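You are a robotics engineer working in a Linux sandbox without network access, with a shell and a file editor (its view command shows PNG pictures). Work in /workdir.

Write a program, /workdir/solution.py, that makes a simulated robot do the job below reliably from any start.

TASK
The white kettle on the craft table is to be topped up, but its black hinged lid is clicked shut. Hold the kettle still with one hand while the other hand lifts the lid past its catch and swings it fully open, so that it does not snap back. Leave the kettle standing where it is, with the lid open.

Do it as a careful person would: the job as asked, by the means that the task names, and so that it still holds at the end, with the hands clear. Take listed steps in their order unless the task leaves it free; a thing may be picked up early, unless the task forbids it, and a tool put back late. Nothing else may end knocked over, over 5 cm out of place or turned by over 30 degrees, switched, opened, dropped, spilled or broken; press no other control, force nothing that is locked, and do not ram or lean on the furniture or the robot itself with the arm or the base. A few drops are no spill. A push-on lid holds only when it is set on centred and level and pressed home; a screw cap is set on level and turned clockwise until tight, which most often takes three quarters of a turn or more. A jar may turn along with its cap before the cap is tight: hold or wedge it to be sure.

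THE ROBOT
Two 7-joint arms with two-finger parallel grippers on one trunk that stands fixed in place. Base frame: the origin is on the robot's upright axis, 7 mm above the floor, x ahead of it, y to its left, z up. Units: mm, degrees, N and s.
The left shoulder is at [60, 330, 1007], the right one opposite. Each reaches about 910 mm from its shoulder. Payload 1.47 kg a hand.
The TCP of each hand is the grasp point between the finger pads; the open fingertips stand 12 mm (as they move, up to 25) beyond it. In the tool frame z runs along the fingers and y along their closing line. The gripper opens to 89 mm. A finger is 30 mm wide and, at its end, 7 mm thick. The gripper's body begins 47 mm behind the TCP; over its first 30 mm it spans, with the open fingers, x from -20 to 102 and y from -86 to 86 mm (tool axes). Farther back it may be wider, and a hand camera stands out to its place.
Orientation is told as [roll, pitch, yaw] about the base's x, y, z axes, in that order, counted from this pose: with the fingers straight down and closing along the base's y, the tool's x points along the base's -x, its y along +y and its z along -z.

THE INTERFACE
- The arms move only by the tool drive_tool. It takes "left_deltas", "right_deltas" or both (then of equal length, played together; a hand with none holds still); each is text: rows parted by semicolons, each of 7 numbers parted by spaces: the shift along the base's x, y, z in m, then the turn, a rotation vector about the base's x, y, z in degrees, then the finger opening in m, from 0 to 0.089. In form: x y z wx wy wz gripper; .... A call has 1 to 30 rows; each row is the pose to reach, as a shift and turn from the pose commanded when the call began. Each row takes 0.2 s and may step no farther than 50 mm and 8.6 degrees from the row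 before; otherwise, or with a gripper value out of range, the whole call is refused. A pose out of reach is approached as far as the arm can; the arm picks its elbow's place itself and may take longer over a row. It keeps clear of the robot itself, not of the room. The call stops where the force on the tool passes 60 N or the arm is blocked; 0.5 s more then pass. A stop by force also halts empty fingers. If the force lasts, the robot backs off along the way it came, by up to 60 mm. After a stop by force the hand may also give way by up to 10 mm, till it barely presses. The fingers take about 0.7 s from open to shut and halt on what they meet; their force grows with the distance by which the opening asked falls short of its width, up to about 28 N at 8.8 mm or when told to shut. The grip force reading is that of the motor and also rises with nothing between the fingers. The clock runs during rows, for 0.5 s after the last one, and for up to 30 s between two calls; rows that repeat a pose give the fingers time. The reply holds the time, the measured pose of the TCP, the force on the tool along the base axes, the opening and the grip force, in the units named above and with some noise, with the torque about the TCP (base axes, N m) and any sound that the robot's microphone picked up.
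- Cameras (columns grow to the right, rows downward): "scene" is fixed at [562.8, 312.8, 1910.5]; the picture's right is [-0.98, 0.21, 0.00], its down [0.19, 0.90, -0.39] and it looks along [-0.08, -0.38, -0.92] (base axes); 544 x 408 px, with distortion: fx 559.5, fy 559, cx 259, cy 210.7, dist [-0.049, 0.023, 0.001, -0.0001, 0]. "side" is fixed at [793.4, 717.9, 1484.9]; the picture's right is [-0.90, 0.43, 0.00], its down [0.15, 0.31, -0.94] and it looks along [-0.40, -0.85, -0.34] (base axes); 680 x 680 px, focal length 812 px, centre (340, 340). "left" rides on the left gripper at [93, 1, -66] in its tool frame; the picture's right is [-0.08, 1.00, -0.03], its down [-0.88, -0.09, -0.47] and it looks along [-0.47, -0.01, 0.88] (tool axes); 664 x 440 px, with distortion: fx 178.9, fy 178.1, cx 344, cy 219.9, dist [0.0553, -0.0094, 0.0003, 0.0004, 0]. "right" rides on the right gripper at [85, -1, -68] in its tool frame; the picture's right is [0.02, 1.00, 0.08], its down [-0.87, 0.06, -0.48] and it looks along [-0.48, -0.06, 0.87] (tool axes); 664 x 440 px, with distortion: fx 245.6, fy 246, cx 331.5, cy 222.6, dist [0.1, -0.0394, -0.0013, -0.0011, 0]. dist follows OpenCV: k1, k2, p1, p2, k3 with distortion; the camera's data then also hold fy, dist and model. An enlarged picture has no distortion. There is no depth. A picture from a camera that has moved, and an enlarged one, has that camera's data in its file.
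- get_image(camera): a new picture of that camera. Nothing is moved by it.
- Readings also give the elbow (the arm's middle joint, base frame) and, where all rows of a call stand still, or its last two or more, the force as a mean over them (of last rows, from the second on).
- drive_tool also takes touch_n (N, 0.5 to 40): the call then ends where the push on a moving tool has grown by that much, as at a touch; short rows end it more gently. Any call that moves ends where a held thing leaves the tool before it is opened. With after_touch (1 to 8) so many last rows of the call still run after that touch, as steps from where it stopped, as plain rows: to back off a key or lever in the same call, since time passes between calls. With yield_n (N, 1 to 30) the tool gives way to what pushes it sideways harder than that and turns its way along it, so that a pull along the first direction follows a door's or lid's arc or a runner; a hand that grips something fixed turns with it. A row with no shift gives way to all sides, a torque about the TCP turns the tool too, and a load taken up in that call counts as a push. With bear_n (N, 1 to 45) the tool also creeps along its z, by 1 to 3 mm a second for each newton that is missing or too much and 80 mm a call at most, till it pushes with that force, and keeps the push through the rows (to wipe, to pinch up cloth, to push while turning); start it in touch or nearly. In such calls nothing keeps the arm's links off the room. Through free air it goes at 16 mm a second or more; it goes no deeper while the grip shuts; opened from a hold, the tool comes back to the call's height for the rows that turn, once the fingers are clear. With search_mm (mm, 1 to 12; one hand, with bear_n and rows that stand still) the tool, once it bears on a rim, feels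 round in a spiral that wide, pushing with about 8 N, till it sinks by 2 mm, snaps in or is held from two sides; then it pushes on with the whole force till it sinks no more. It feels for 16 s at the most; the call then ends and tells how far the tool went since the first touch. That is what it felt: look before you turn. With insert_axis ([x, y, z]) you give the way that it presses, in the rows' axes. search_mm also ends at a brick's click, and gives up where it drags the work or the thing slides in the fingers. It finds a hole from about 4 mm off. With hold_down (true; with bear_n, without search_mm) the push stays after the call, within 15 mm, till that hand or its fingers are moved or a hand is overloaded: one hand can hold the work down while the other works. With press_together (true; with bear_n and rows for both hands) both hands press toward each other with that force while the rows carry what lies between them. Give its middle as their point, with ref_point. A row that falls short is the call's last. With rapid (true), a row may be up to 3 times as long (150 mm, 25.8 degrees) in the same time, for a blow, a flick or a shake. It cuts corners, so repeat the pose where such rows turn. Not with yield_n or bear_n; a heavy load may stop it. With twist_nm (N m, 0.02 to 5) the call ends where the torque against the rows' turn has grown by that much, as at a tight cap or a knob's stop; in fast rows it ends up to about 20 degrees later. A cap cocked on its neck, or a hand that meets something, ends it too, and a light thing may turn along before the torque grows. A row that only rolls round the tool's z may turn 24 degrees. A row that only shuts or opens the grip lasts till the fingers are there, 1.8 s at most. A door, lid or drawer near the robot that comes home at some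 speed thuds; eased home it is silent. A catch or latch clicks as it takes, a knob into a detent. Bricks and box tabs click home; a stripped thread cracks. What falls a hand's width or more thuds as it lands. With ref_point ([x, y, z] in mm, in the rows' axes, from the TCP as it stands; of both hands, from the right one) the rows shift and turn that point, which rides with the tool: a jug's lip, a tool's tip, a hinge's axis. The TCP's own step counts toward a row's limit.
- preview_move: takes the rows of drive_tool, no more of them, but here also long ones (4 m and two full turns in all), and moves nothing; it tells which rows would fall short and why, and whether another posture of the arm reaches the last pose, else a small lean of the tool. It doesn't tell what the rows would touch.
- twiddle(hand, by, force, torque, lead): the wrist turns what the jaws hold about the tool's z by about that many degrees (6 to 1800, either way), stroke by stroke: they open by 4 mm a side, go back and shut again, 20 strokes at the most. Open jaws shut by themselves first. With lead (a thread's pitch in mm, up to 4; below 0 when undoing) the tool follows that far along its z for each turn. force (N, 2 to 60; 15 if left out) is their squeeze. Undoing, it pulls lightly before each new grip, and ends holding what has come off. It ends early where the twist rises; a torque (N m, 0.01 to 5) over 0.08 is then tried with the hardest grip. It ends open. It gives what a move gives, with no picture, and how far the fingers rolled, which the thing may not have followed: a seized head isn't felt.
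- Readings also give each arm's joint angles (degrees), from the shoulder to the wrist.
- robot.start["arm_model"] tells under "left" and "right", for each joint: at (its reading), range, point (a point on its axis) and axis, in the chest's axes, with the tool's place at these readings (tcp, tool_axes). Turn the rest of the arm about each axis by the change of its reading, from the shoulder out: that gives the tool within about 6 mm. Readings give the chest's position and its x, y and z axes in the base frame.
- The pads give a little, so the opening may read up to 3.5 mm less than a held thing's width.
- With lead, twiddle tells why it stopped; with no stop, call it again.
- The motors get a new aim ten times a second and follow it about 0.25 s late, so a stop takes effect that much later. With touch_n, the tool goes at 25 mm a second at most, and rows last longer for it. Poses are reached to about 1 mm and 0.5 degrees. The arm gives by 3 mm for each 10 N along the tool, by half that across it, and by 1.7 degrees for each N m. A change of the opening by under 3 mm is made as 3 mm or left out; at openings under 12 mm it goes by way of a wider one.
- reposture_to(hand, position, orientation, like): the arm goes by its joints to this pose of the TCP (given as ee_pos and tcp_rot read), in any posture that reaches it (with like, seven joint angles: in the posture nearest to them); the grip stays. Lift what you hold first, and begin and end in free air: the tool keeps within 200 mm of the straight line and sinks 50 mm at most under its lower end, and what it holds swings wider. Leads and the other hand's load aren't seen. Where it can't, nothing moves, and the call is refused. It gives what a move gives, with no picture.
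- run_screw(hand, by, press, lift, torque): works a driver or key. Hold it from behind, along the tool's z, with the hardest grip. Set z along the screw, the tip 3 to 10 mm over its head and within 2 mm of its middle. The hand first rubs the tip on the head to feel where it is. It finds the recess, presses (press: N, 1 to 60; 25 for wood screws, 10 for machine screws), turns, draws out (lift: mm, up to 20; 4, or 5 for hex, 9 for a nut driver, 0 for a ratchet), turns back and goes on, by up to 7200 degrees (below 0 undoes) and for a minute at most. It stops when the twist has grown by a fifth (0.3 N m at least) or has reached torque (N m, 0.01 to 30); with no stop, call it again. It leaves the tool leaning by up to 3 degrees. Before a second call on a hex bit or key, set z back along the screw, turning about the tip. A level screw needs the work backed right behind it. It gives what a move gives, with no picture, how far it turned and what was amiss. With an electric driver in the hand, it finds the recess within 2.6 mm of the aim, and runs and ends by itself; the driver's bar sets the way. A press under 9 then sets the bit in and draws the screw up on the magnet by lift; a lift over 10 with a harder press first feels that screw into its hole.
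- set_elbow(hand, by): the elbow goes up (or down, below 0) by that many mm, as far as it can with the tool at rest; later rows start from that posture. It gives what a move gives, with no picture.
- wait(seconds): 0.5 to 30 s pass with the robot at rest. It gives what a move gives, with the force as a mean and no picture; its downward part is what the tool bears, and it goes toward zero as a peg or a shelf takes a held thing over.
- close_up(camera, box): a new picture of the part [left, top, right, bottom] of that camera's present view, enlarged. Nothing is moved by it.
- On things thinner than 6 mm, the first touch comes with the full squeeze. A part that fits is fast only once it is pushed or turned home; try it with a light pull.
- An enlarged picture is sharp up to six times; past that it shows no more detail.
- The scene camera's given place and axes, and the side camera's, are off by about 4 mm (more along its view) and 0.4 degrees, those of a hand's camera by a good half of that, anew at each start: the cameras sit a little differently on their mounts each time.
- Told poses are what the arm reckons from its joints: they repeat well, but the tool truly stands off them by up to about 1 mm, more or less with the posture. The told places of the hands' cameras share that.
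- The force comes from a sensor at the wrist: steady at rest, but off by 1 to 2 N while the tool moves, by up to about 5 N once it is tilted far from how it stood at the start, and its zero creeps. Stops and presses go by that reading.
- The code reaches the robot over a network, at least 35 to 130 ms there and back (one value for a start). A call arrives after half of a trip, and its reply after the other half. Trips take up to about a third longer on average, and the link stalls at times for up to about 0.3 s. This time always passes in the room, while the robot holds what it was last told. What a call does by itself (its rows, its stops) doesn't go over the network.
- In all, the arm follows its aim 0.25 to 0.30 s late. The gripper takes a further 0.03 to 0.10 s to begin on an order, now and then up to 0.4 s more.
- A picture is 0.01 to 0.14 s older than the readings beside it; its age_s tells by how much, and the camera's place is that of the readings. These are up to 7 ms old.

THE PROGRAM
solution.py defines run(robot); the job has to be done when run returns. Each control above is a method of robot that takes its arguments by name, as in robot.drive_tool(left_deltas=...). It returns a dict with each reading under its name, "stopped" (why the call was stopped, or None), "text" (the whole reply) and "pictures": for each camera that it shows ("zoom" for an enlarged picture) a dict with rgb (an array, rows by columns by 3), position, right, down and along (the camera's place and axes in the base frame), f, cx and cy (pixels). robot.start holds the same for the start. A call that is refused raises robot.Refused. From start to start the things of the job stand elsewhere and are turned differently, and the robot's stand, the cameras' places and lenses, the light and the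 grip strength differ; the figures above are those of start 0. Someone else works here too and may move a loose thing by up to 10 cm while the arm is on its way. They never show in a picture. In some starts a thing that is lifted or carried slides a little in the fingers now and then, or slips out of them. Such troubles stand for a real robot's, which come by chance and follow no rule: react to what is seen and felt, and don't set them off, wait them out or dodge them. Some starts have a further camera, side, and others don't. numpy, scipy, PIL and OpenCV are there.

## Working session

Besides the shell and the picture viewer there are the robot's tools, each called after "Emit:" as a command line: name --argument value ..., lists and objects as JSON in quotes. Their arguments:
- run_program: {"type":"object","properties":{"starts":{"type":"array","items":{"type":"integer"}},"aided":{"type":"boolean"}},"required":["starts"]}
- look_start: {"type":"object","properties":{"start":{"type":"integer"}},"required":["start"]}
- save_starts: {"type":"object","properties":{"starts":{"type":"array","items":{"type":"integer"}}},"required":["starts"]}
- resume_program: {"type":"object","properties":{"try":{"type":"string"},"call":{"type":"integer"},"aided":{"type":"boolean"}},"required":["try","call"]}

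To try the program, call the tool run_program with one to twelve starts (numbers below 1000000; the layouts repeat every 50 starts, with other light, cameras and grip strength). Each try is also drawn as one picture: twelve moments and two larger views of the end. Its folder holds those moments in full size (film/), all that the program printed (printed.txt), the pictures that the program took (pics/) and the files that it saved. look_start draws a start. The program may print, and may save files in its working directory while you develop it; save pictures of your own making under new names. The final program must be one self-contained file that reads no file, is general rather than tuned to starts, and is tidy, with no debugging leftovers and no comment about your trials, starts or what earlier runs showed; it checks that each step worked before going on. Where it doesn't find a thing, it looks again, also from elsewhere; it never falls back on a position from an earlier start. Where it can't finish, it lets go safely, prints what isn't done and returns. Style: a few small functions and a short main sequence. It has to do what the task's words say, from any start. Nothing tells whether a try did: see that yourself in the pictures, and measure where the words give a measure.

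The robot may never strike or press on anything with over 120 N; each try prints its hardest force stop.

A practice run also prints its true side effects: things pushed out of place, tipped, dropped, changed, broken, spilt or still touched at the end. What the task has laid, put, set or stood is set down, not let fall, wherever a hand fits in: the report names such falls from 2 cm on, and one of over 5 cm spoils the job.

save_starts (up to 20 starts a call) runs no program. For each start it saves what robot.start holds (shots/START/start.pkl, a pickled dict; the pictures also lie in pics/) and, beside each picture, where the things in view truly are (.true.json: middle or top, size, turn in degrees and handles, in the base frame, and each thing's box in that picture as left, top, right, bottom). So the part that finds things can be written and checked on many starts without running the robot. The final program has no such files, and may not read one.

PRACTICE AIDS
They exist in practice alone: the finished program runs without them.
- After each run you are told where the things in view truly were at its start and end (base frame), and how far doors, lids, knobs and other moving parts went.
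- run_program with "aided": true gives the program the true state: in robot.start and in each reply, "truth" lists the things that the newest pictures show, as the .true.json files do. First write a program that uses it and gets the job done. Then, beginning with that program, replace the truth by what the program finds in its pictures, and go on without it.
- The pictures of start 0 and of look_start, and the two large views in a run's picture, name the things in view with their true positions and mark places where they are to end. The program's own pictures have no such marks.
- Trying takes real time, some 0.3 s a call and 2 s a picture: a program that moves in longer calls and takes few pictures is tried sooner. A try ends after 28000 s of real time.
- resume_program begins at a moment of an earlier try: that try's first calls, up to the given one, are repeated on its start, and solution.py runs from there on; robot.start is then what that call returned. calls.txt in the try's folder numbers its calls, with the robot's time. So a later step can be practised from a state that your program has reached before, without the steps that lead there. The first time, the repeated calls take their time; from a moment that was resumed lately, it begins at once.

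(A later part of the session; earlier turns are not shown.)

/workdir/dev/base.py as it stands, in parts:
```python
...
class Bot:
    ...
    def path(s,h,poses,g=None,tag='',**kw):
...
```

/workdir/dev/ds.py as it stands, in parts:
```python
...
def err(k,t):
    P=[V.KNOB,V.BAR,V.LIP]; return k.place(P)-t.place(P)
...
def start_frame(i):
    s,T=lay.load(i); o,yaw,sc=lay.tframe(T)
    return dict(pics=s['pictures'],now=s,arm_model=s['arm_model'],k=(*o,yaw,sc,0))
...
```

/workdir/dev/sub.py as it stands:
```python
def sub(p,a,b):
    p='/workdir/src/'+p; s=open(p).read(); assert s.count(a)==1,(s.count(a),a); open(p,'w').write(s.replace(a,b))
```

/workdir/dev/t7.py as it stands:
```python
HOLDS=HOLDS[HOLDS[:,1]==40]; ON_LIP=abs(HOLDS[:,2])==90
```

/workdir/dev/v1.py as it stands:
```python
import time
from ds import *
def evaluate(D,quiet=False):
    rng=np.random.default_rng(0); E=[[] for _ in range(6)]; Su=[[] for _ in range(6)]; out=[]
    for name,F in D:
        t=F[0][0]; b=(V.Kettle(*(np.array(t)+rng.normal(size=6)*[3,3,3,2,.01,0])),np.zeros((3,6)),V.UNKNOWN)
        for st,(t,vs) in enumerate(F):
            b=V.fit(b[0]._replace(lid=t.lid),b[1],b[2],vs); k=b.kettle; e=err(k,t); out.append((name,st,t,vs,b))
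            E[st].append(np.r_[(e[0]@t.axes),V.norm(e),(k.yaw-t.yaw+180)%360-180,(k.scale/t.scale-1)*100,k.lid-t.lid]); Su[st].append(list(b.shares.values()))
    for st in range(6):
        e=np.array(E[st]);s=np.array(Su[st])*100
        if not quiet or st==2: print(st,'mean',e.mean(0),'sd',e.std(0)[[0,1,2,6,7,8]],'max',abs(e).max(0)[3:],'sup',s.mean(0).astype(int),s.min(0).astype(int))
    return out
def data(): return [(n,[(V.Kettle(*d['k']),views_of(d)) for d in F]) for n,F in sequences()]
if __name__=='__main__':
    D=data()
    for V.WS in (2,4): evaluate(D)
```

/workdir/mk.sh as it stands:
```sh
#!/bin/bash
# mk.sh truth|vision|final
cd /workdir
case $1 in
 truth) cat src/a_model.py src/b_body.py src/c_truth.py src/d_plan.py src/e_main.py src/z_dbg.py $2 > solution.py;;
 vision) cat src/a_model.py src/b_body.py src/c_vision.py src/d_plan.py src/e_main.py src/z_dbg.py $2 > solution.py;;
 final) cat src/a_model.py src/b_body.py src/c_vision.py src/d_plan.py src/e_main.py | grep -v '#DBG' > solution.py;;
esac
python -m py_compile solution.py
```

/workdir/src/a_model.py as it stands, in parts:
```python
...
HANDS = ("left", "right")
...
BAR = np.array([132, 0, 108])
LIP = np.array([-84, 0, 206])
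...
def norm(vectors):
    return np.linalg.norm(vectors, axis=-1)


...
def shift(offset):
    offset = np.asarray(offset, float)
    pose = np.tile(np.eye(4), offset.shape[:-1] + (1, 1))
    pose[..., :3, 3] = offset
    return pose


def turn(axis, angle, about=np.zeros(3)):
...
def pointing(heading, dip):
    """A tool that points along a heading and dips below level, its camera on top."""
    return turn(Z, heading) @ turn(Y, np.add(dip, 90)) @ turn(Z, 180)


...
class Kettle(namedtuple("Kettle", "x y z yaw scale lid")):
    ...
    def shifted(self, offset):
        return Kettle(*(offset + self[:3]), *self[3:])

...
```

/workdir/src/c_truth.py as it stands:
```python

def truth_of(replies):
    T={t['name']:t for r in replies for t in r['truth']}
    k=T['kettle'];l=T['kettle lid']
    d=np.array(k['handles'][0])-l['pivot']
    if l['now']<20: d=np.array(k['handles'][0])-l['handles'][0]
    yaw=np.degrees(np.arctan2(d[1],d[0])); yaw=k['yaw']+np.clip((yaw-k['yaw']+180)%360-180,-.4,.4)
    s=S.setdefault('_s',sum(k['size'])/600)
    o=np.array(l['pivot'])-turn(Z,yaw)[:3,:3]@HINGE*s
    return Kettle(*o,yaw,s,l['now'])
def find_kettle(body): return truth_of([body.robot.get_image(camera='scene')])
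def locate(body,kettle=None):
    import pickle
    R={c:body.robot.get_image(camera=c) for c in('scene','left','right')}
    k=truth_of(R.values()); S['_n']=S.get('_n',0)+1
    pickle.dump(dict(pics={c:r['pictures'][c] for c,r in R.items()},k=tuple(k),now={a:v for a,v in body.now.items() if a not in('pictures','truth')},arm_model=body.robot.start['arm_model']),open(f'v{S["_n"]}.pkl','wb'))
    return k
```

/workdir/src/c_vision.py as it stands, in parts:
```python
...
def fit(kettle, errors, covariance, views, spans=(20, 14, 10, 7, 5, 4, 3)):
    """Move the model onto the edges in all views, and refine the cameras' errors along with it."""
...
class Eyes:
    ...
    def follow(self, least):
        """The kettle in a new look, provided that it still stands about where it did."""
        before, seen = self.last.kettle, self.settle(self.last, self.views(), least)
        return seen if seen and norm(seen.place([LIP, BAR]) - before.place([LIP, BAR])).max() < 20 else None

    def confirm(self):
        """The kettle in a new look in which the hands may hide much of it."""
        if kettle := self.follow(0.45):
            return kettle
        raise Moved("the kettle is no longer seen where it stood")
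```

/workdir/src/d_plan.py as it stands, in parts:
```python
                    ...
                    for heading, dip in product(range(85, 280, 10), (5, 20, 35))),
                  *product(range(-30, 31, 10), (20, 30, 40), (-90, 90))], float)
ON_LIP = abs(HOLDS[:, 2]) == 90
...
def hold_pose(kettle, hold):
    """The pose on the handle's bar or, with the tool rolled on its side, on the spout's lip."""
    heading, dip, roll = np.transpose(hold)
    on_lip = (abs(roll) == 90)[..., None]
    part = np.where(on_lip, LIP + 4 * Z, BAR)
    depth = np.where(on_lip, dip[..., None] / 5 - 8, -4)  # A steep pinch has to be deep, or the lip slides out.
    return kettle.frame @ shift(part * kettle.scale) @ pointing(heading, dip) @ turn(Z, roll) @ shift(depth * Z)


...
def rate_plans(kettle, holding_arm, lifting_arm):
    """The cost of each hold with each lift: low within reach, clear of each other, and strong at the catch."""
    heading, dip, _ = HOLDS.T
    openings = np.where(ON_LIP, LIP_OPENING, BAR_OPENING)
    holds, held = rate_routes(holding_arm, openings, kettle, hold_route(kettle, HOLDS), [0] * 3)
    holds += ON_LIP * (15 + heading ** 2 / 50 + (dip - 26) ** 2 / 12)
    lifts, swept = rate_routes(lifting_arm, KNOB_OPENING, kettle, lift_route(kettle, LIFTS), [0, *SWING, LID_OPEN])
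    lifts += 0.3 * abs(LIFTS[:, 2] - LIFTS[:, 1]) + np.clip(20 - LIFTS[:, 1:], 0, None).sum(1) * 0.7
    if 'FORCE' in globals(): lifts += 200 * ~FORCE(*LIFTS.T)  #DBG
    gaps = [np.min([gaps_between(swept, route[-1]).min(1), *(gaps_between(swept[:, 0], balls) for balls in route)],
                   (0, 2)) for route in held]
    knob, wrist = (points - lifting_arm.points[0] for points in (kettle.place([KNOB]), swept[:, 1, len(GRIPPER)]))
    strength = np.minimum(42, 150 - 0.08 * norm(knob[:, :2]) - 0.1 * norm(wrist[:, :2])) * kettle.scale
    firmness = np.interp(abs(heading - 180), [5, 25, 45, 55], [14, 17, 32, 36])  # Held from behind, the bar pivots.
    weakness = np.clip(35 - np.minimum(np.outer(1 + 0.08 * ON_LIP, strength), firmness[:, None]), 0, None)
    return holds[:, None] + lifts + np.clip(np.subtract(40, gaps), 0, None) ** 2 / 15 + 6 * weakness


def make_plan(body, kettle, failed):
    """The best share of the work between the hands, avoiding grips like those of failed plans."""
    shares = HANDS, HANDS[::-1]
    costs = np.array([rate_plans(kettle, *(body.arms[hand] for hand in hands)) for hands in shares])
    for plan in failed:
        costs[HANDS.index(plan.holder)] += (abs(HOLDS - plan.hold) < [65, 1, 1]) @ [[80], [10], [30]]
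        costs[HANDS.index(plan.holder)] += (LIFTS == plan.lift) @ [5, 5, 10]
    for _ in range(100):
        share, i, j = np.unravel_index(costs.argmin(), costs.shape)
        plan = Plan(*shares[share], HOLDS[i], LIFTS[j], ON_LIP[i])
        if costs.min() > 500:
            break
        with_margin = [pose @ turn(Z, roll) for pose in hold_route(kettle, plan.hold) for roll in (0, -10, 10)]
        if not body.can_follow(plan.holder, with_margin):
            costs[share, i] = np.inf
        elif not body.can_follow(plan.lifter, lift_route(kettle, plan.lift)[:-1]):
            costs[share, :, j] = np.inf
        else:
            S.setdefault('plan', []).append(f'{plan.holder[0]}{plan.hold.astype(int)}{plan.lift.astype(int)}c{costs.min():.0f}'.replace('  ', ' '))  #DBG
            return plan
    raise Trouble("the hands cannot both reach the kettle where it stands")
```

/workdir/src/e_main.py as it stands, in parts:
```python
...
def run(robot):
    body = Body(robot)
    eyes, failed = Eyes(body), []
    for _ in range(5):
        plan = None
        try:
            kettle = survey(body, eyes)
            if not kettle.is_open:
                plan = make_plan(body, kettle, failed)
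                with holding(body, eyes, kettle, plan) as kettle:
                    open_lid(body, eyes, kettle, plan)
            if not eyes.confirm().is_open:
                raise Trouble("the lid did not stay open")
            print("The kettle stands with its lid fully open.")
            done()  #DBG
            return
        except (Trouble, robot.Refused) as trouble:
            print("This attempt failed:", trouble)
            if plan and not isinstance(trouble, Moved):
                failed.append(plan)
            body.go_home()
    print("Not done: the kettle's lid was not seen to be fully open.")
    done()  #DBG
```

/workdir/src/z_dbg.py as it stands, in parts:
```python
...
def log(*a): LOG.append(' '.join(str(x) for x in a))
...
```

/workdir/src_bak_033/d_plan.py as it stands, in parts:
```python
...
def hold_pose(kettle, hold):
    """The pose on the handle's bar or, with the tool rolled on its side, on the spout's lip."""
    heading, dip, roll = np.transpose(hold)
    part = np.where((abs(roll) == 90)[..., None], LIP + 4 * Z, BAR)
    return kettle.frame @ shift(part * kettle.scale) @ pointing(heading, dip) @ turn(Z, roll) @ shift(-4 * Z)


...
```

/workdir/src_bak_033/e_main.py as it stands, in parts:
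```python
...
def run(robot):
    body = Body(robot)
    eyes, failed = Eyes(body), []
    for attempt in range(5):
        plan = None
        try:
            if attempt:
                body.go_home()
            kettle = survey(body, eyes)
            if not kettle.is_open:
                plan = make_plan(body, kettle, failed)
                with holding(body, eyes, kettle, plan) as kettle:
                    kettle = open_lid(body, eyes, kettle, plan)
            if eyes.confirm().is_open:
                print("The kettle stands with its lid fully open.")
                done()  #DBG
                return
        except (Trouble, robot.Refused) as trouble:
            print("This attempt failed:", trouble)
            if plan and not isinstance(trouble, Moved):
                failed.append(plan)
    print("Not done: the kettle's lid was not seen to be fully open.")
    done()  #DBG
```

Emit:
run_program --starts '[155,217,218,224,201,204]' --aided true

```text
start 155: the program ran to its end; ended at 218 s after 135 calls; force stops 0; side effects: none; picture: runs/040_start155/film.png
truly, at the start (base frame, mm): kettle middle [612.0, 131.0, 908.0], turned 79.0 degrees; kettle lid middle [606.0, 105.0, 1002.0], turned to -0.0 degrees (shut 0.0, open 82.0)
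truly, at the end (base frame, mm): kettle middle [621.0, 158.0, 908.0], turned 92.0 degrees; kettle lid middle [622.0, 132.0, 1002.0], turned to -0.0 degrees (shut 0.0, open 82.0)
truly, parts that move: kettle lid turns from 0 (shut) to 82 (open) degrees: -0 at the start, -0 to -0 on the way, -0 at the end; kettle switch turns from 0 (shut) to 14 (open) degrees: 0 at the start, 0 to 0 on the way, 0 at the end
This attempt failed: the right hand's fingers missed their hold
This attempt failed: the right hand's fingers missed their hold
This attempt failed: the right hand's fingers missed their hold
This attempt failed: the right hand's fingers missed their hold
This attempt failed: the hands cannot both reach the kettle where it stands
Not done: the kettle's lid was not seen to be fully open.
{'see': [87, 87, 56, 87, 88, 69, 89, 86, 73, 88, 85, 71, 88, 85], 'pv': 8, 'plan': ['r[-20 40 90][210 50 50]c44', 'r[-20 40 90][195 65 65]c168', 'r[-20 40 90][165 35 80]c297', 'r[-20 40 90][180 50 95]c422'], 'w': [12.4, 12.4, 12.4, 12.0], '!!': 6}

start 217: the program ran to its end; ended at 81 s after 65 calls; force stops 0; side effects: none; picture: runs/040_start217/film.png
truly, at the start (base frame, mm): kettle middle [581.0, -20.0, 887.0], turned 94.0 degrees; kettle lid middle [582.0, -46.0, 979.0], turned to -0.0 degrees (shut 0.0, open 82.0)
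truly, at the end (base frame, mm): kettle middle [582.0, -20.0, 887.0], turned 93.0 degrees; kettle lid middle [580.0, 0.0, 1032.0], turned to 81.7 degrees (shut 0.0, open 82.0); kettle switch middle [669.0, 7.0, 817.0], turned to 0.0 degrees (shut 0.0, open 14.0); wide flat glue brush middle [755.0, 121.0, 802.0], turned 70.0 degrees; dark blue felt squeegee middle [803.0, -217.0, 799.0], turned -100.0 degrees; round paint brush middle [874.0, -170.0, 803.0], turned -13.0 degrees
truly, parts that move: kettle lid turns from 0 (shut) to 82 (open) degrees: -0 at the start, -0 to 82 on the way, 81.7 at the end; kettle switch turns from 0 (shut) to 14 (open) degrees: -0 at the start, -0 to -0 on the way, 0 at the end
The kettle stands with its lid fully open.
{'see': [88, 86, 75, 66, 79, 86], 'pv': 2, 'plan': ['r[-20 40 90][180 50 65]c48'], 'w': [16.8, 22.1], 'touch': -4.3, 'str': 42, 'tau': 1.43, 'stop': 84, 'lid': 82.6}

start 218: the program ran to its end; ended at 75 s after 59 calls; force stops 0; side effects: none; picture: runs/040_start218/film.png
truly, at the start (base frame, mm): kettle middle [598.0, 17.0, 906.0], turned 70.0 degrees; kettle lid middle [589.0, -8.0, 1002.0], turned to -0.0 degrees (shut 0.0, open 82.0)
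truly, at the end (base frame, mm): kettle middle [598.0, 17.0, 906.0], turned 71.0 degrees; kettle lid middle [604.0, 36.0, 1057.0], turned to 81.7 degrees (shut 0.0, open 82.0); kettle switch middle [692.0, 8.0, 834.0], turned to 0.0 degrees (shut 0.0, open 14.0); wide flat glue brush middle [828.0, 192.0, 819.0], turned 90.0 degrees; dark blue felt squeegee middle [822.0, -239.0, 815.0], turned -89.0 degrees; round paint brush middle [887.0, -162.0, 820.0], turned -12.0 degrees; paint stir stick middle [908.0, -91.0, 814.0], turned -127.0 degrees
truly, parts that move: kettle lid turns from 0 (shut) to 82 (open) degrees: -0 at the start, -0 to 82 on the way, 81.7 at the end; kettle switch turns from 0 (shut) to 14 (open) degrees: -0 at the start, -0 to -0 on the way, 0 at the end
The kettle stands with its lid fully open.
{'see': [86, 85, 69, 65, 72, 75], 'pv': 2, 'plan': ['r[20 40 90][210 50 50]c45'], 'w': [17.7, 22.5], 'touch': -4.1, 'str': 38, 'tau': 0.21, 'stop': 82, 'lid': 82.4}

start 224: the program ran to its end; ended at 70 s after 58 calls; force stops 0; side effects: none; picture: runs/040_start224/film.png
truly, at the start (base frame, mm): kettle middle [633.0, -122.0, 1009.0], turned -69.0 degrees; kettle lid middle [623.0, -94.0, 1115.0], turned to -0.0 degrees (shut 0.0, open 82.0)
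truly, at the end (base frame, mm): kettle middle [633.0, -121.0, 1009.0], turned -68.0 degrees; kettle lid middle [642.0, -142.0, 1175.0], turned to 81.9 degrees (shut 0.0, open 82.0); kettle switch middle [549.0, -182.0, 930.0], turned to 0.0 degrees (shut 0.0, open 14.0); dark blue felt squeegee middle [894.0, -392.0, 909.0], turned -104.0 degrees; round paint brush middle [925.0, -315.0, 914.0], turned -20.0 degrees; wide flat glue brush middle [868.0, 12.0, 913.0], turned 79.0 degrees
truly, parts that move: kettle lid turns from 0 (shut) to 82 (open) degrees: -0 at the start, -0 to 82 on the way, 81.9 at the end; kettle switch turns from 0 (shut) to 14 (open) degrees: -0 at the start, -0 to -0 on the way, 0 at the end
The kettle stands with its lid fully open.
{'see': [87, 89, 69, 60, 76, 79], 'pv': 2, 'plan': ['l[-20 40 -90][150 50 50]c43'], 'w': [17.5, 24.8], 'touch': -4.5, 'str': 40, 'tau': 0.76, 'stop': 82, 'lid': 79.6}

start 201: the program ran to its end; ended at 80 s after 63 calls; force stops 0; side effects: none; picture: runs/040_start201/film.png
truly, at the start (base frame, mm): kettle middle [588.0, 293.0, 1023.0], turned 101.0 degrees; kettle lid middle [593.0, 264.0, 1129.0], turned to -0.0 degrees (shut 0.0, open 82.0)
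truly, at the end (base frame, mm): kettle middle [587.0, 294.0, 1023.0], turned 102.0 degrees; kettle lid middle [582.0, 316.0, 1190.0], turned to 81.7 degrees (shut 0.0, open 82.0); kettle switch middle [681.0, 340.0, 942.0], turned to 0.0 degrees (shut 0.0, open 14.0); wide flat glue brush middle [846.0, 153.0, 926.0], turned 10.0 degrees; short speckled paper offcut middle [840.0, 604.0, 919.0], its own corners [[894.0, 580.0, 919.0], [805.0, 628.0, 919.0], [787.0, 625.0, 919.0], [888.0, 569.0, 919.0]], 100% lying open
truly, parts that move: kettle lid turns from 0 (shut) to 82 (open) degrees: -0 at the start, -0 to 82 on the way, 81.7 at the end; kettle switch turns from 0 (shut) to 14 (open) degrees: -0 at the start, -0 to -0 on the way, 0 at the end
The kettle stands with its lid fully open.
{'see': [82, 85, 61, 56, 69, 72], 'pv': 2, 'plan': ['r[-20 40 90][210 65 65]c43'], 'w': [18.3, 25.4], 'touch': -5.4, 'str': 40, 'tau': 0.38, 'stop': 82, 'lid': 82.2}

start 204: the program ran to its end; ended at 90 s after 69 calls; force stops 0; side effects: none; picture: runs/040_start204/film.png
truly, at the start (base frame, mm): kettle middle [732.0, -146.0, 938.0], turned -88.0 degrees; kettle lid middle [731.0, -119.0, 1036.0], turned to -0.0 degrees (shut 0.0, open 82.0)
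truly, at the end (base frame, mm): kettle middle [734.0, -147.0, 938.0], turned -86.0 degrees; kettle lid middle [736.0, -168.0, 1092.0], turned to 81.7 degrees (shut 0.0, open 82.0); kettle switch middle [642.0, -177.0, 864.0], turned to 0.0 degrees (shut 0.0, open 14.0); dark blue felt squeegee middle [889.0, -212.0, 846.0], turned -94.0 degrees; wide flat glue brush middle [847.0, 175.0, 849.0], turned 0.0 degrees; round paint brush middle [942.0, -144.0, 850.0], turned -12.0 degrees; heat tool switch middle [1021.0, -415.0, 898.0], slid to 0.0 (shut 0.0, open 9.0); craft heat tool middle [999.0, -416.0, 868.0], turned -177.0 degrees; heat tool plug middle [905.0, -609.0, 913.0], turned -177.0 degrees; paint stir stick middle [989.0, -46.0, 845.0], turned -93.0 degrees; steel teaspoon middle [1045.0, -146.0, 912.0], turned -109.0 degrees; white tea mug middle [1067.0, -129.0, 900.0], turned -95.0 degrees
truly, parts that move: kettle lid turns from 0 (shut) to 82 (open) degrees: -0 at the start, -0 to 82 on the way, 81.7 at the end; kettle switch turns from 0 (shut) to 14 (open) degrees: 0 at the start, 0 to 0 on the way, 0 at the end; heat tool switch slides from 0 (shut) to 9 (open) mm: 0 at the start, 0 to 0 on the way, 0 at the end
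The kettle stands with its lid fully open.
{'see': [86, 77, 61, 60, 72, 72], 'pv': 2, 'plan': ['l[ 20 40 -90][150 50 50]c43'], 'w': [17.3, 22.7], 'touch': -1.8, 'str': 40, 'tau': 2.1, 'stop': 82, 'lid': 83.9}
```

```bash
cd /workdir && cat dev/sweep.py; cat dev/sweep2.py; grep -E '^(seen|grip|  !!)' runs/040_start155/log.txt | head -5 | cut -c1-150
```

```text
from ds import *
from multiprocessing import Pool
d=start_frame(0); b=body_of(d,V.Body)
def one(k):
    k=V.Kettle(*k,0); C=np.array([V.rate_plans(k,*(b.arms[h] for h in hs)) for hs in (V.HANDS,V.HANDS[::-1])])
    s,i,j=np.unravel_index(C.argmin(),C.shape); return C.min(),k,s,i,j
if __name__=='__main__':
    rng=np.random.default_rng(0); K=[]
    for _ in range(int(sys.argv[1])):
        s=rng.uniform(.88,1.02); K.append((rng.uniform(575,755),rng.uniform(-250,270),906*s+rng.uniform(-11,11),rng.uniform(-180,180),s))
    with Pool(2) as p: R=p.map(one,K)
    pickle.dump([(r[0],tuple(r[1])) for r in R],open('/tmp/sweep.pkl','wb'))
    R.sort(key=lambda r:-r[0]); print(np.percentile([r[0] for r in R],[50,75,90,95]))
    for c,k,s,i,j in R[:16]: print(round(c),np.int_(k[:4]),round(k.scale,2),'lr'[s],V.HOLDS[i].astype(int),V.LIFTS[j].astype(int))
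from sweep import *
V.LIFTS=np.array([(h,f,l) for h in (*range(15,121,15),*range(240,346,15)) for f in (5,20,35) for l in (-12,-5,5,20) if l>-10 or abs(h-180)>125],float)
if __name__=='__main__':
    K=[k[:5] for c,k in sorted(pickle.load(open('/tmp/sweep.pkl','rb')))[::-1] if c>100]
    with Pool(2) as p: R=p.map(one,K)
    for c,k,s,i,j in R:
        arm=b.arms[V.HANDS[1-s]]; q=arm.ELBOW_UP; st=[]
        for pose in V.lift_route(k,V.LIFTS[j]): q,x=arm.solve(pose[None],q); st.append((int(x[0]),int(q[0,3])))
        print(round(c),np.int_(k[:4]),'lr'[s],V.HOLDS[i].astype(int),V.LIFTS[j].astype(int),st[-2:])
seen [608.1 101.4 812.6  78.8   0.9   0. ] 0.9050427507186032 [77.2 90.2 94.6  0. ] [80.1 90.9 94.9 15.2]
seen [605.  101.7 815.1  78.8   0.9   0. ] 0.8990111931857024 [82.2 86.5 93.1  0. ] [72.3 84.3 92.  17.4]
seen [604.1 101.9 815.5  79.    0.9   0. ] 0.8991568434209665 [76.4  0.  90.6  0. ] [49.5  0.  90.6 14.3]
grip right 12.4 27.7 [0.5 1.7 6.6]
  !! 36.2 {'right': (0.9, [28, 8, 3, 115, 64, 22, 8])} stopped in row 3 (right hand): the held thing left the tool; the commanded pose is now the meas
```

```bash
cd /workdir && ./mk.sh vision && cat > dev/sweep3.py <<'EOF'
from sweep import *
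from itertools import product
V.HOLDS=np.array([*V.HOLDS[~V.ON_LIP],*product(range(-30,31,10),(10,15,20,25,30,40),(-90,90))],float); V.ON_LIP=abs(V.HOLDS[:,2])==90
def two(k):
    k=V.Kettle(*k,0); C=np.array([V.rate_plans(k,*(b.arms[h] for h in hs)) for hs in (V.HANDS,V.HANDS[::-1])]).min((0,2))
    C=C-V.ON_LIP*(V.HOLDS[:,1]-26)**2/12
    return [C[~V.ON_LIP].min()]+[C[V.ON_LIP&(V.HOLDS[:,1]==d)].min() for d in (10,15,20,25,30,40)]
if __name__=='__main__':
    rng=np.random.default_rng(5); K=[start_frame(i)['k'][:5] for i in range(30)]
    for _ in range(50):
        s=rng.uniform(.88,1.02); K.append((rng.uniform(575,755),rng.uniform(-250,270),906*s+rng.uniform(-11,11),rng.uniform(-100,100),s))
    with Pool(2) as p: R=p.map(two,K)
    for n,(k,r) in enumerate(zip(K,R)):
        if r[0]>min(r[1:]): print(n,np.int_(k[:4]),np.int_(np.minimum(r,999)))
EOF
cd dev && OMP_NUM_THREADS=1 OPENBLAS_NUM_THREADS=1 timeout 570 python sweep3.py
```

```text
1 [593 260 919 101] [92 42 39 36 33 30 27]
2 [ 744 -165  904  -85] [714  41  39  36  33  31  29]
3 [ 703 -145  827  -39] [999  41  43  47  53  57  61]
4 [ 730 -116  843  -87] [81 38 36 34 32 30 26]
5 [605 101 816  78] [46 36 35 33 32 30 27]
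9 [ 733 -166  836  -91] [171  37  36  34  32  30  27]
10 [ 650 -157  807  -32] [999  41  44  49  55  60  76]
12 [616 234 829  42] [999  40  43  46  49  51  51]
16 [601 -89 833 -33] [999  47  48  50  56  60  57]
19 [ 657 -197  911  -21] [999  57  56  56  57  59  67]
20 [642  22 905 -17] [807  45  41  43  43  44  47]
22 [676 212 800 108] [66 36 35 33 32 30 30]
24 [620 -90 907 -68] [119  41  39  36  33  30  26]
27 [630 160 822 -25] [240  57  60  63  67  73  85]
32 [617 -23 890  79] [31 40 38 35 33 30 26]
34 [623 207 858  35] [999  41  41  42  42  43  44]
36 [575  11 885 -59] [38 41 38 35 33 30 26]
37 [720 -85 830  39] [475  47  49  53  57  63  71]
40 [727 -58 818 -20] [999  56  59  64  70  75  91]
41 [ 675 -125  921   34] [616  43  41  41  42  45  46]
42 [ 658 -134  887  -78] [68 40 38 35 33 30 26]
43 [689 -54 891 -61] [579  40  38  35  33  31  30]
44 [718 -52 851  22] [999  64  66  69  73  77  81]
46 [727 -41 888  -4] [999 375 380 381 383 385 395]
47 [632 -40 907 -15] [665  44  43  43  43  44  42]
48 [743 230 873  97] [954  40  39  37  35  34 146]
49 [ 723 -168  818  -85] [247  37  35  34  32  30  27]
50 [ 724 -177  906  -48] [999  42  41  41  43  43  42]
51 [ 674 -194  867  -44] [999  41  39  38  39  40  41]
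52 [ 585 -248  847  -31] [999  48  48  51  55  59  65]
53 [735   0 914  33] [999  52  50  50  52  54  56]
54 [635 162 903  18] [999  49  48  49  51  51  50]
57 [683 210 821 -26] [247 119 121 124 129 134 146]
58 [697 158 859 -24] [863  92  96  98 101 105 117]
59 [636 178 881  74] [802  40  38  35  33  30  26]
60 [705  28 857  -1] [999 186 192 197 202 207 228]
61 [582  25 803  66] [57 36 35 33 32 30 30]
62 [675   5 801  45] [487  41  45  50  56  60  69]
63 [676   5 866 -50] [443  39  39  38  38  40  41]
65 [627 -19 913 -90] [30 43 40 37 34 31 27]
66 [619 197 791  37] [999  41  45  50  56  61  72]
69 [ 706 -119  816  -35] [999  41  43  47  53  57  72]
70 [743 -60 801 -99] [45 36 35 33 32 30 27]
73 [646 156 901  25] [999  42  41  41  43  45  50]
75 [745 -55 854 -16] [999  90  96 104 113 117 129]
76 [ 640 -218  839  -54] [999  39  39  41  44  46  46]
77 [672 -20 794 -68] [108  36  35  33  32  30  27]
78 [599 -55 923 -77] [35 42 39 36 33 30 26]
```

```bash
cd /workdir && python - <<'EOF'
import sys; sys.path.insert(0,'dev')
from sub import sub
sub('d_plan.py','''    on_lip = (abs(roll) == 90)[..., None]
    part = np.where(on_lip, LIP + 4 * Z, BAR)
    depth = np.where(on_lip, dip[..., None] / 5 - 8, -4)  # A steep pinch has to be deep, or the lip slides out.
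    return kettle.frame @ shift(part * kettle.scale) @ pointing(heading, dip) @ turn(Z, roll) @ shift(depth * Z)
''','''    part = np.where((abs(roll) == 90)[..., None], LIP + 4 * Z, BAR)
    return kettle.frame @ shift(part * kettle.scale) @ pointing(heading, dip) @ turn(Z, roll) @ shift(-4 * Z)
''')
sub('d_plan.py','(dip - 26) ** 2 / 12)','25 - dip)')
sub('d_plan.py','(15 + heading ** 2 / 50 + 25 - dip)','(40 - dip + heading ** 2 / 50)')
sub('d_plan.py','(20, 30, 40), (-90, 90)','(15, 24), (-90, 90)')
sub('d_plan.py','[[80], [10], [30]]','[[80], [20], [30]]')
EOF
./mk.sh vision && cat > dev/v9.py <<'EOF'
from v1 import *
import re
D=data(); out=evaluate(D,True); rng=np.random.default_rng(1)
def m(s): s=sorted(s); return round(np.mean(s)),round(np.mean(s[1:]))
bad=[]
for prev,(name,st,t,vs,b) in zip(out,out[1:]):
    if st!=2: continue
    p=prev[4]
    for r in (20,28,35,45,60):
        a=rng.uniform(0,6.3); k=p.kettle.shifted(r*np.array([np.cos(a),np.sin(a),0])); k=k._replace(yaw=k.yaw+rng.normal()*r/6)
        f=V.fit(k,p.errors,p.covariance,vs); e=V.norm(err(f.kettle,t)).max()
        if e>7 and V.norm(err(f.kettle,k))[1:].max()<20: bad.append((*m([100*f.shares[x] for x in('mouth','handle','body')]),round(e)))
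print('bad',len(bad),sorted(bad)[-10:],sorted(bad,key=lambda x:x[1])[-6:])
good=[]
for f in glob.glob('/workdir/runs/0[34]*/log.txt'):
    for l in open(f):
        if l.startswith('seen'):
            A=[list(map(float,x.split())) for x in re.findall(r'\[(.*?)\]',l)]
            good.append((*m(A[2 if A[0][5]>10 else 1][:3]),f.split('/')[-2]))
print(len(good),sorted(good)[:14],sorted(good,key=lambda x:x[1])[:14],sep='\n')
EOF
cd dev && timeout 570 python v9.py
```

```text
2 mean [ 0.1  0.  -0.1  1.4  1.9  1.5  0.   0.6  0. ] sd [0.7 0.7 1.1 0.4 0.3 0. ] max [2.4 3.4 3.1 1.3 1.3 0. ] sup [79 71 86  0] [65 37 70  0]
bad 13 [(10, 10, 49), (12, 13, 56), (13, 17, 53), (14, 17, 56), (15, 16, 81), (16, 18, 63), (20, 24, 45), (21, 26, 37), (27, 33, 58), (27, 36, 62)] [(13, 17, 53), (16, 18, 63), (20, 24, 45), (21, 26, 37), (27, 33, 58), (27, 36, 62)]
436
[(9, 12, '036_start114'), (10, 14, '036_start103'), (11, 13, '036_start107'), (38, 42, '036_start114'), (49, 53, '033_start70'), (54, 80, '031_start51'), (55, 58, '033_start70'), (55, 58, '033_start70'), (55, 62, '033_start70'), (56, 84, '037_start155'), (56, 84, '040_start155'), (56, 84, '040_start201'), (58, 87, '031_start51'), (59, 69, '037_start161')]
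[(9, 12, '036_start114'), (11, 13, '036_start107'), (10, 14, '036_start103'), (38, 42, '036_start114'), (49, 53, '033_start70'), (55, 58, '033_start70'), (55, 58, '033_start70'), (55, 62, '033_start70'), (59, 69, '037_start161'), (69, 71, '033_start50'), (71, 74, '033_start50'), (67, 74, '036_start114'), (68, 74, '036_start114'), (73, 74, '031_start63')]
```

```bash
cd /workdir && python - <<'EOF'
import sys; sys.path.insert(0,'dev')
from sub import sub
sub('c_vision.py','self.follow(0.45)','self.follow(0.4)')
sub('e_main.py','''    for _ in range(5):
        plan = None''','''    for attempt in range(5):
        plan = None''')
sub('e_main.py','if plan and not isinstance(trouble, Moved):','if plan and (attempt or not isinstance(trouble, Moved)):')
EOF
cat > dev/t7.py <<'EOF'
HOLDS=HOLDS[HOLDS[:,1]==15]; ON_LIP=abs(HOLDS[:,2])==90
EOF
./mk.sh vision dev/t7.py && echo built
```

```text
built
```

Emit:
run_program --starts '[155,204,166,69,170]' --aided true

```text
start 155: the program ran to its end; ended at 80 s after 60 calls; force stops 0; side effects: none; picture: runs/041_start155/film.png
truly, at the start (base frame, mm): kettle middle [612.0, 131.0, 908.0], turned 79.0 degrees; kettle lid middle [606.0, 105.0, 1002.0], turned to -0.0 degrees (shut 0.0, open 82.0)
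truly, at the end (base frame, mm): kettle middle [611.0, 131.0, 908.0], turned 80.0 degrees; kettle lid middle [614.0, 151.0, 1056.0], turned to 82.0 degrees (shut 0.0, open 82.0); kettle switch middle [704.0, 137.0, 837.0], turned to 0.0 degrees (shut 0.0, open 14.0); wide flat glue brush middle [789.0, 116.0, 822.0], turned 80.0 degrees; short speckled paper offcut middle [844.0, 515.0, 816.0], its own corners [[891.0, 494.0, 816.0], [813.0, 537.0, 816.0], [797.0, 535.0, 816.0], [887.0, 484.0, 816.0]], 100% lying open; sanding sponge middle [935.0, 475.0, 828.0]; dark blue felt squeegee middle [867.0, -209.0, 819.0], turned -102.0 degrees
truly, parts that move: kettle lid turns from 0 (shut) to 82 (open) degrees: -0 at the start, -0 to 82 on the way, 82 at the end; kettle switch turns from 0 (shut) to 14 (open) degrees: 0 at the start, 0 to 0 on the way, 0 at the end
The kettle stands with its lid fully open.
{'see': [88, 88, 55, 54, 78, 76], 'pv': 2, 'plan': ['r[-20 15 90][210 65 65]c52'], 'w': [6.4, 22.1], 'touch': -4.6, 'str': 41, 'tau': 0.32, 'stop': 84, 'lid': 86.0}

start 204: the program ran to its end; ended at 84 s after 65 calls; force stops 0; side effects: none; picture: runs/041_start204/film.png
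truly, at the start (base frame, mm): kettle middle [732.0, -146.0, 938.0], turned -88.0 degrees; kettle lid middle [731.0, -119.0, 1036.0], turned to -0.0 degrees (shut 0.0, open 82.0)
truly, at the end (base frame, mm): kettle middle [734.0, -146.0, 938.0], turned -87.0 degrees; kettle lid middle [735.0, -167.0, 1092.0], turned to 81.8 degrees (shut 0.0, open 82.0); kettle switch middle [641.0, -174.0, 864.0], turned to 0.0 degrees (shut 0.0, open 14.0); dark blue felt squeegee middle [889.0, -212.0, 846.0], turned -94.0 degrees; wide flat glue brush middle [847.0, 175.0, 849.0], turned 0.0 degrees; round paint brush middle [942.0, -144.0, 850.0], turned -12.0 degrees; heat tool switch middle [1021.0, -415.0, 898.0], slid to 0.0 (shut 0.0, open 9.0); craft heat tool middle [999.0, -416.0, 868.0], turned -177.0 degrees; heat tool plug middle [905.0, -609.0, 913.0], turned -177.0 degrees; steel teaspoon middle [1045.0, -146.0, 912.0], turned -109.0 degrees; paint stir stick middle [989.0, -46.0, 845.0], turned -93.0 degrees; white tea mug middle [1067.0, -129.0, 900.0], turned -95.0 degrees
truly, parts that move: kettle lid turns from 0 (shut) to 82 (open) degrees: -0 at the start, -0 to 82 on the way, 81.8 at the end; kettle switch turns from 0 (shut) to 14 (open) degrees: 0 at the start, 0 to 0 on the way, 0 at the end; heat tool switch slides from 0 (shut) to 9 (open) mm: 0 at the start, 0 to 0 on the way, 0 at the end
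The kettle stands with its lid fully open.
{'see': [86, 77, 58, 63, 65, 69], 'pv': 2, 'plan': ['l[ 20 15 -90][150 50 50]c53'], 'w': [6.5, 22.7], 'touch': -1.6, 'str': 38, 'tau': 2.15, 'stop': 82, 'lid': 85.4}

start 166: the program ran to its end; ended at 86 s after 67 calls; force stops 0; side effects: none; picture: runs/041_start166/film.png
truly, at the start (base frame, mm): kettle middle [627.0, -106.0, 927.0], turned -33.0 degrees; kettle lid middle [605.0, -91.0, 1024.0], turned to -0.0 degrees (shut 0.0, open 82.0)
truly, at the end (base frame, mm): kettle middle [625.0, -104.0, 927.0], turned -33.0 degrees; kettle lid middle [642.0, -115.0, 1079.0], turned to 81.8 degrees (shut 0.0, open 82.0); kettle switch middle [593.0, -194.0, 855.0], turned to 0.0 degrees (shut 0.0, open 14.0); dark blue felt squeegee middle [880.0, -179.0, 836.0], turned -152.0 degrees; round paint brush middle [918.0, -105.0, 840.0], turned -11.0 degrees; heat tool switch middle [1003.0, -370.0, 887.0], slid to 0.0 (shut 0.0, open 9.0); craft heat tool middle [981.0, -371.0, 858.0], turned -175.0 degrees
truly, parts that move: kettle lid turns from 0 (shut) to 82 (open) degrees: -0 at the start, -0 to 82 on the way, 81.8 at the end; kettle switch turns from 0 (shut) to 14 (open) degrees: -0 at the start, -0 to -0 on the way, 0 at the end; heat tool switch slides from 0 (shut) to 9 (open) mm: 0 at the start, 0 to 0 on the way, 0 at the end
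The kettle stands with its lid fully open.
{'see': [84, 85, 79, 73, 75, 82], 'pv': 2, 'plan': ['l[-20 15 -90][105 20 20]c61'], 'w': [7.1, 22.4], 'touch': -3.0, 'str': 44, 'tau': 2.2, 'stop': 80, 'lid': 85.3}

start 69: the program ran to its end; ended at 76 s after 60 calls; force stops 0; side effects: none; picture: runs/041_start69/film.png
truly, at the start (base frame, mm): kettle middle [689.0, -211.0, 1015.0], turned -21.0 degrees; kettle lid middle [661.0, -199.0, 1122.0], turned to -0.0 degrees (shut 0.0, open 82.0)
truly, at the end (base frame, mm): kettle middle [687.0, -210.0, 1015.0], turned -20.0 degrees; kettle lid middle [709.0, -218.0, 1184.0], turned to 81.8 degrees (shut 0.0, open 82.0); kettle switch middle [676.0, -315.0, 934.0], turned to 0.0 degrees (shut 0.0, open 14.0); dark blue felt squeegee middle [904.0, -356.0, 914.0], turned -130.0 degrees; round paint brush middle [975.0, -252.0, 919.0], turned -20.0 degrees; craft heat tool middle [996.0, -555.0, 938.0], turned 175.0 degrees; paint stir stick middle [1020.0, -187.0, 913.0], turned -132.0 degrees; heat tool plug middle [864.0, -751.0, 988.0], turned 175.0 degrees
truly, parts that move: kettle lid turns from 0 (shut) to 82 (open) degrees: -0 at the start, -0 to 82 on the way, 81.8 at the end; kettle switch turns from 0 (shut) to 14 (open) degrees: -0 at the start, -0 to -0 on the way, 0 at the end; heat tool switch slides from 0 (shut) to 10 (open) mm: 0 at the start, 0 to 0 on the way, 0 at the end
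The kettle stands with its lid fully open.
{'see': [82, 84, 79, 73, 75, 82], 'pv': 2, 'plan': ['l[-30 15 90][105 20  5]c72'], 'w': [7.6, 25.2], 'touch': -4.3, 'str': 42, 'tau': 1.66, 'stop': 82, 'lid': 85.7}

start 170: the program ran to its end; ended at 80 s after 61 calls; force stops 0; side effects: none; picture: runs/041_start170/film.png
truly, at the start (base frame, mm): kettle middle [675.0, 13.0, 1009.0], turned -17.0 degrees; kettle lid middle [647.0, 22.0, 1116.0], turned to -0.0 degrees (shut 0.0, open 82.0)
truly, at the end (base frame, mm): kettle middle [673.0, 13.0, 1009.0], turned -18.0 degrees; kettle lid middle [696.0, 7.0, 1177.0], turned to 82.0 degrees (shut 0.0, open 82.0); kettle switch middle [667.0, -93.0, 928.0], turned to 0.0 degrees (shut 0.0, open 14.0); round paint brush middle [986.0, -250.0, 913.0], turned -19.0 degrees; dark blue felt squeegee middle [970.0, -344.0, 908.0], turned -148.0 degrees; wide flat glue brush middle [970.0, 86.0, 911.0], turned -12.0 degrees
truly, parts that move: kettle lid turns from 0 (shut) to 82 (open) degrees: -0 at the start, -0 to 82 on the way, 82 at the end; kettle switch turns from 0 (shut) to 14 (open) degrees: -0 at the start, -0 to -0 on the way, 0 at the end
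The kettle stands with its lid fully open.
{'see': [77, 84, 79, 76, 78, 82], 'pv': 2, 'plan': ['l[-20 15 -90][105 20 20]c59'], 'w': [7.6, 25.1], 'touch': -4.7, 'str': 37, 'tau': 2.15, 'stop': 80, 'lid': 85.2}
```

```bash
cd /workdir && ./mk.sh vision && echo built
```

```text
built
```

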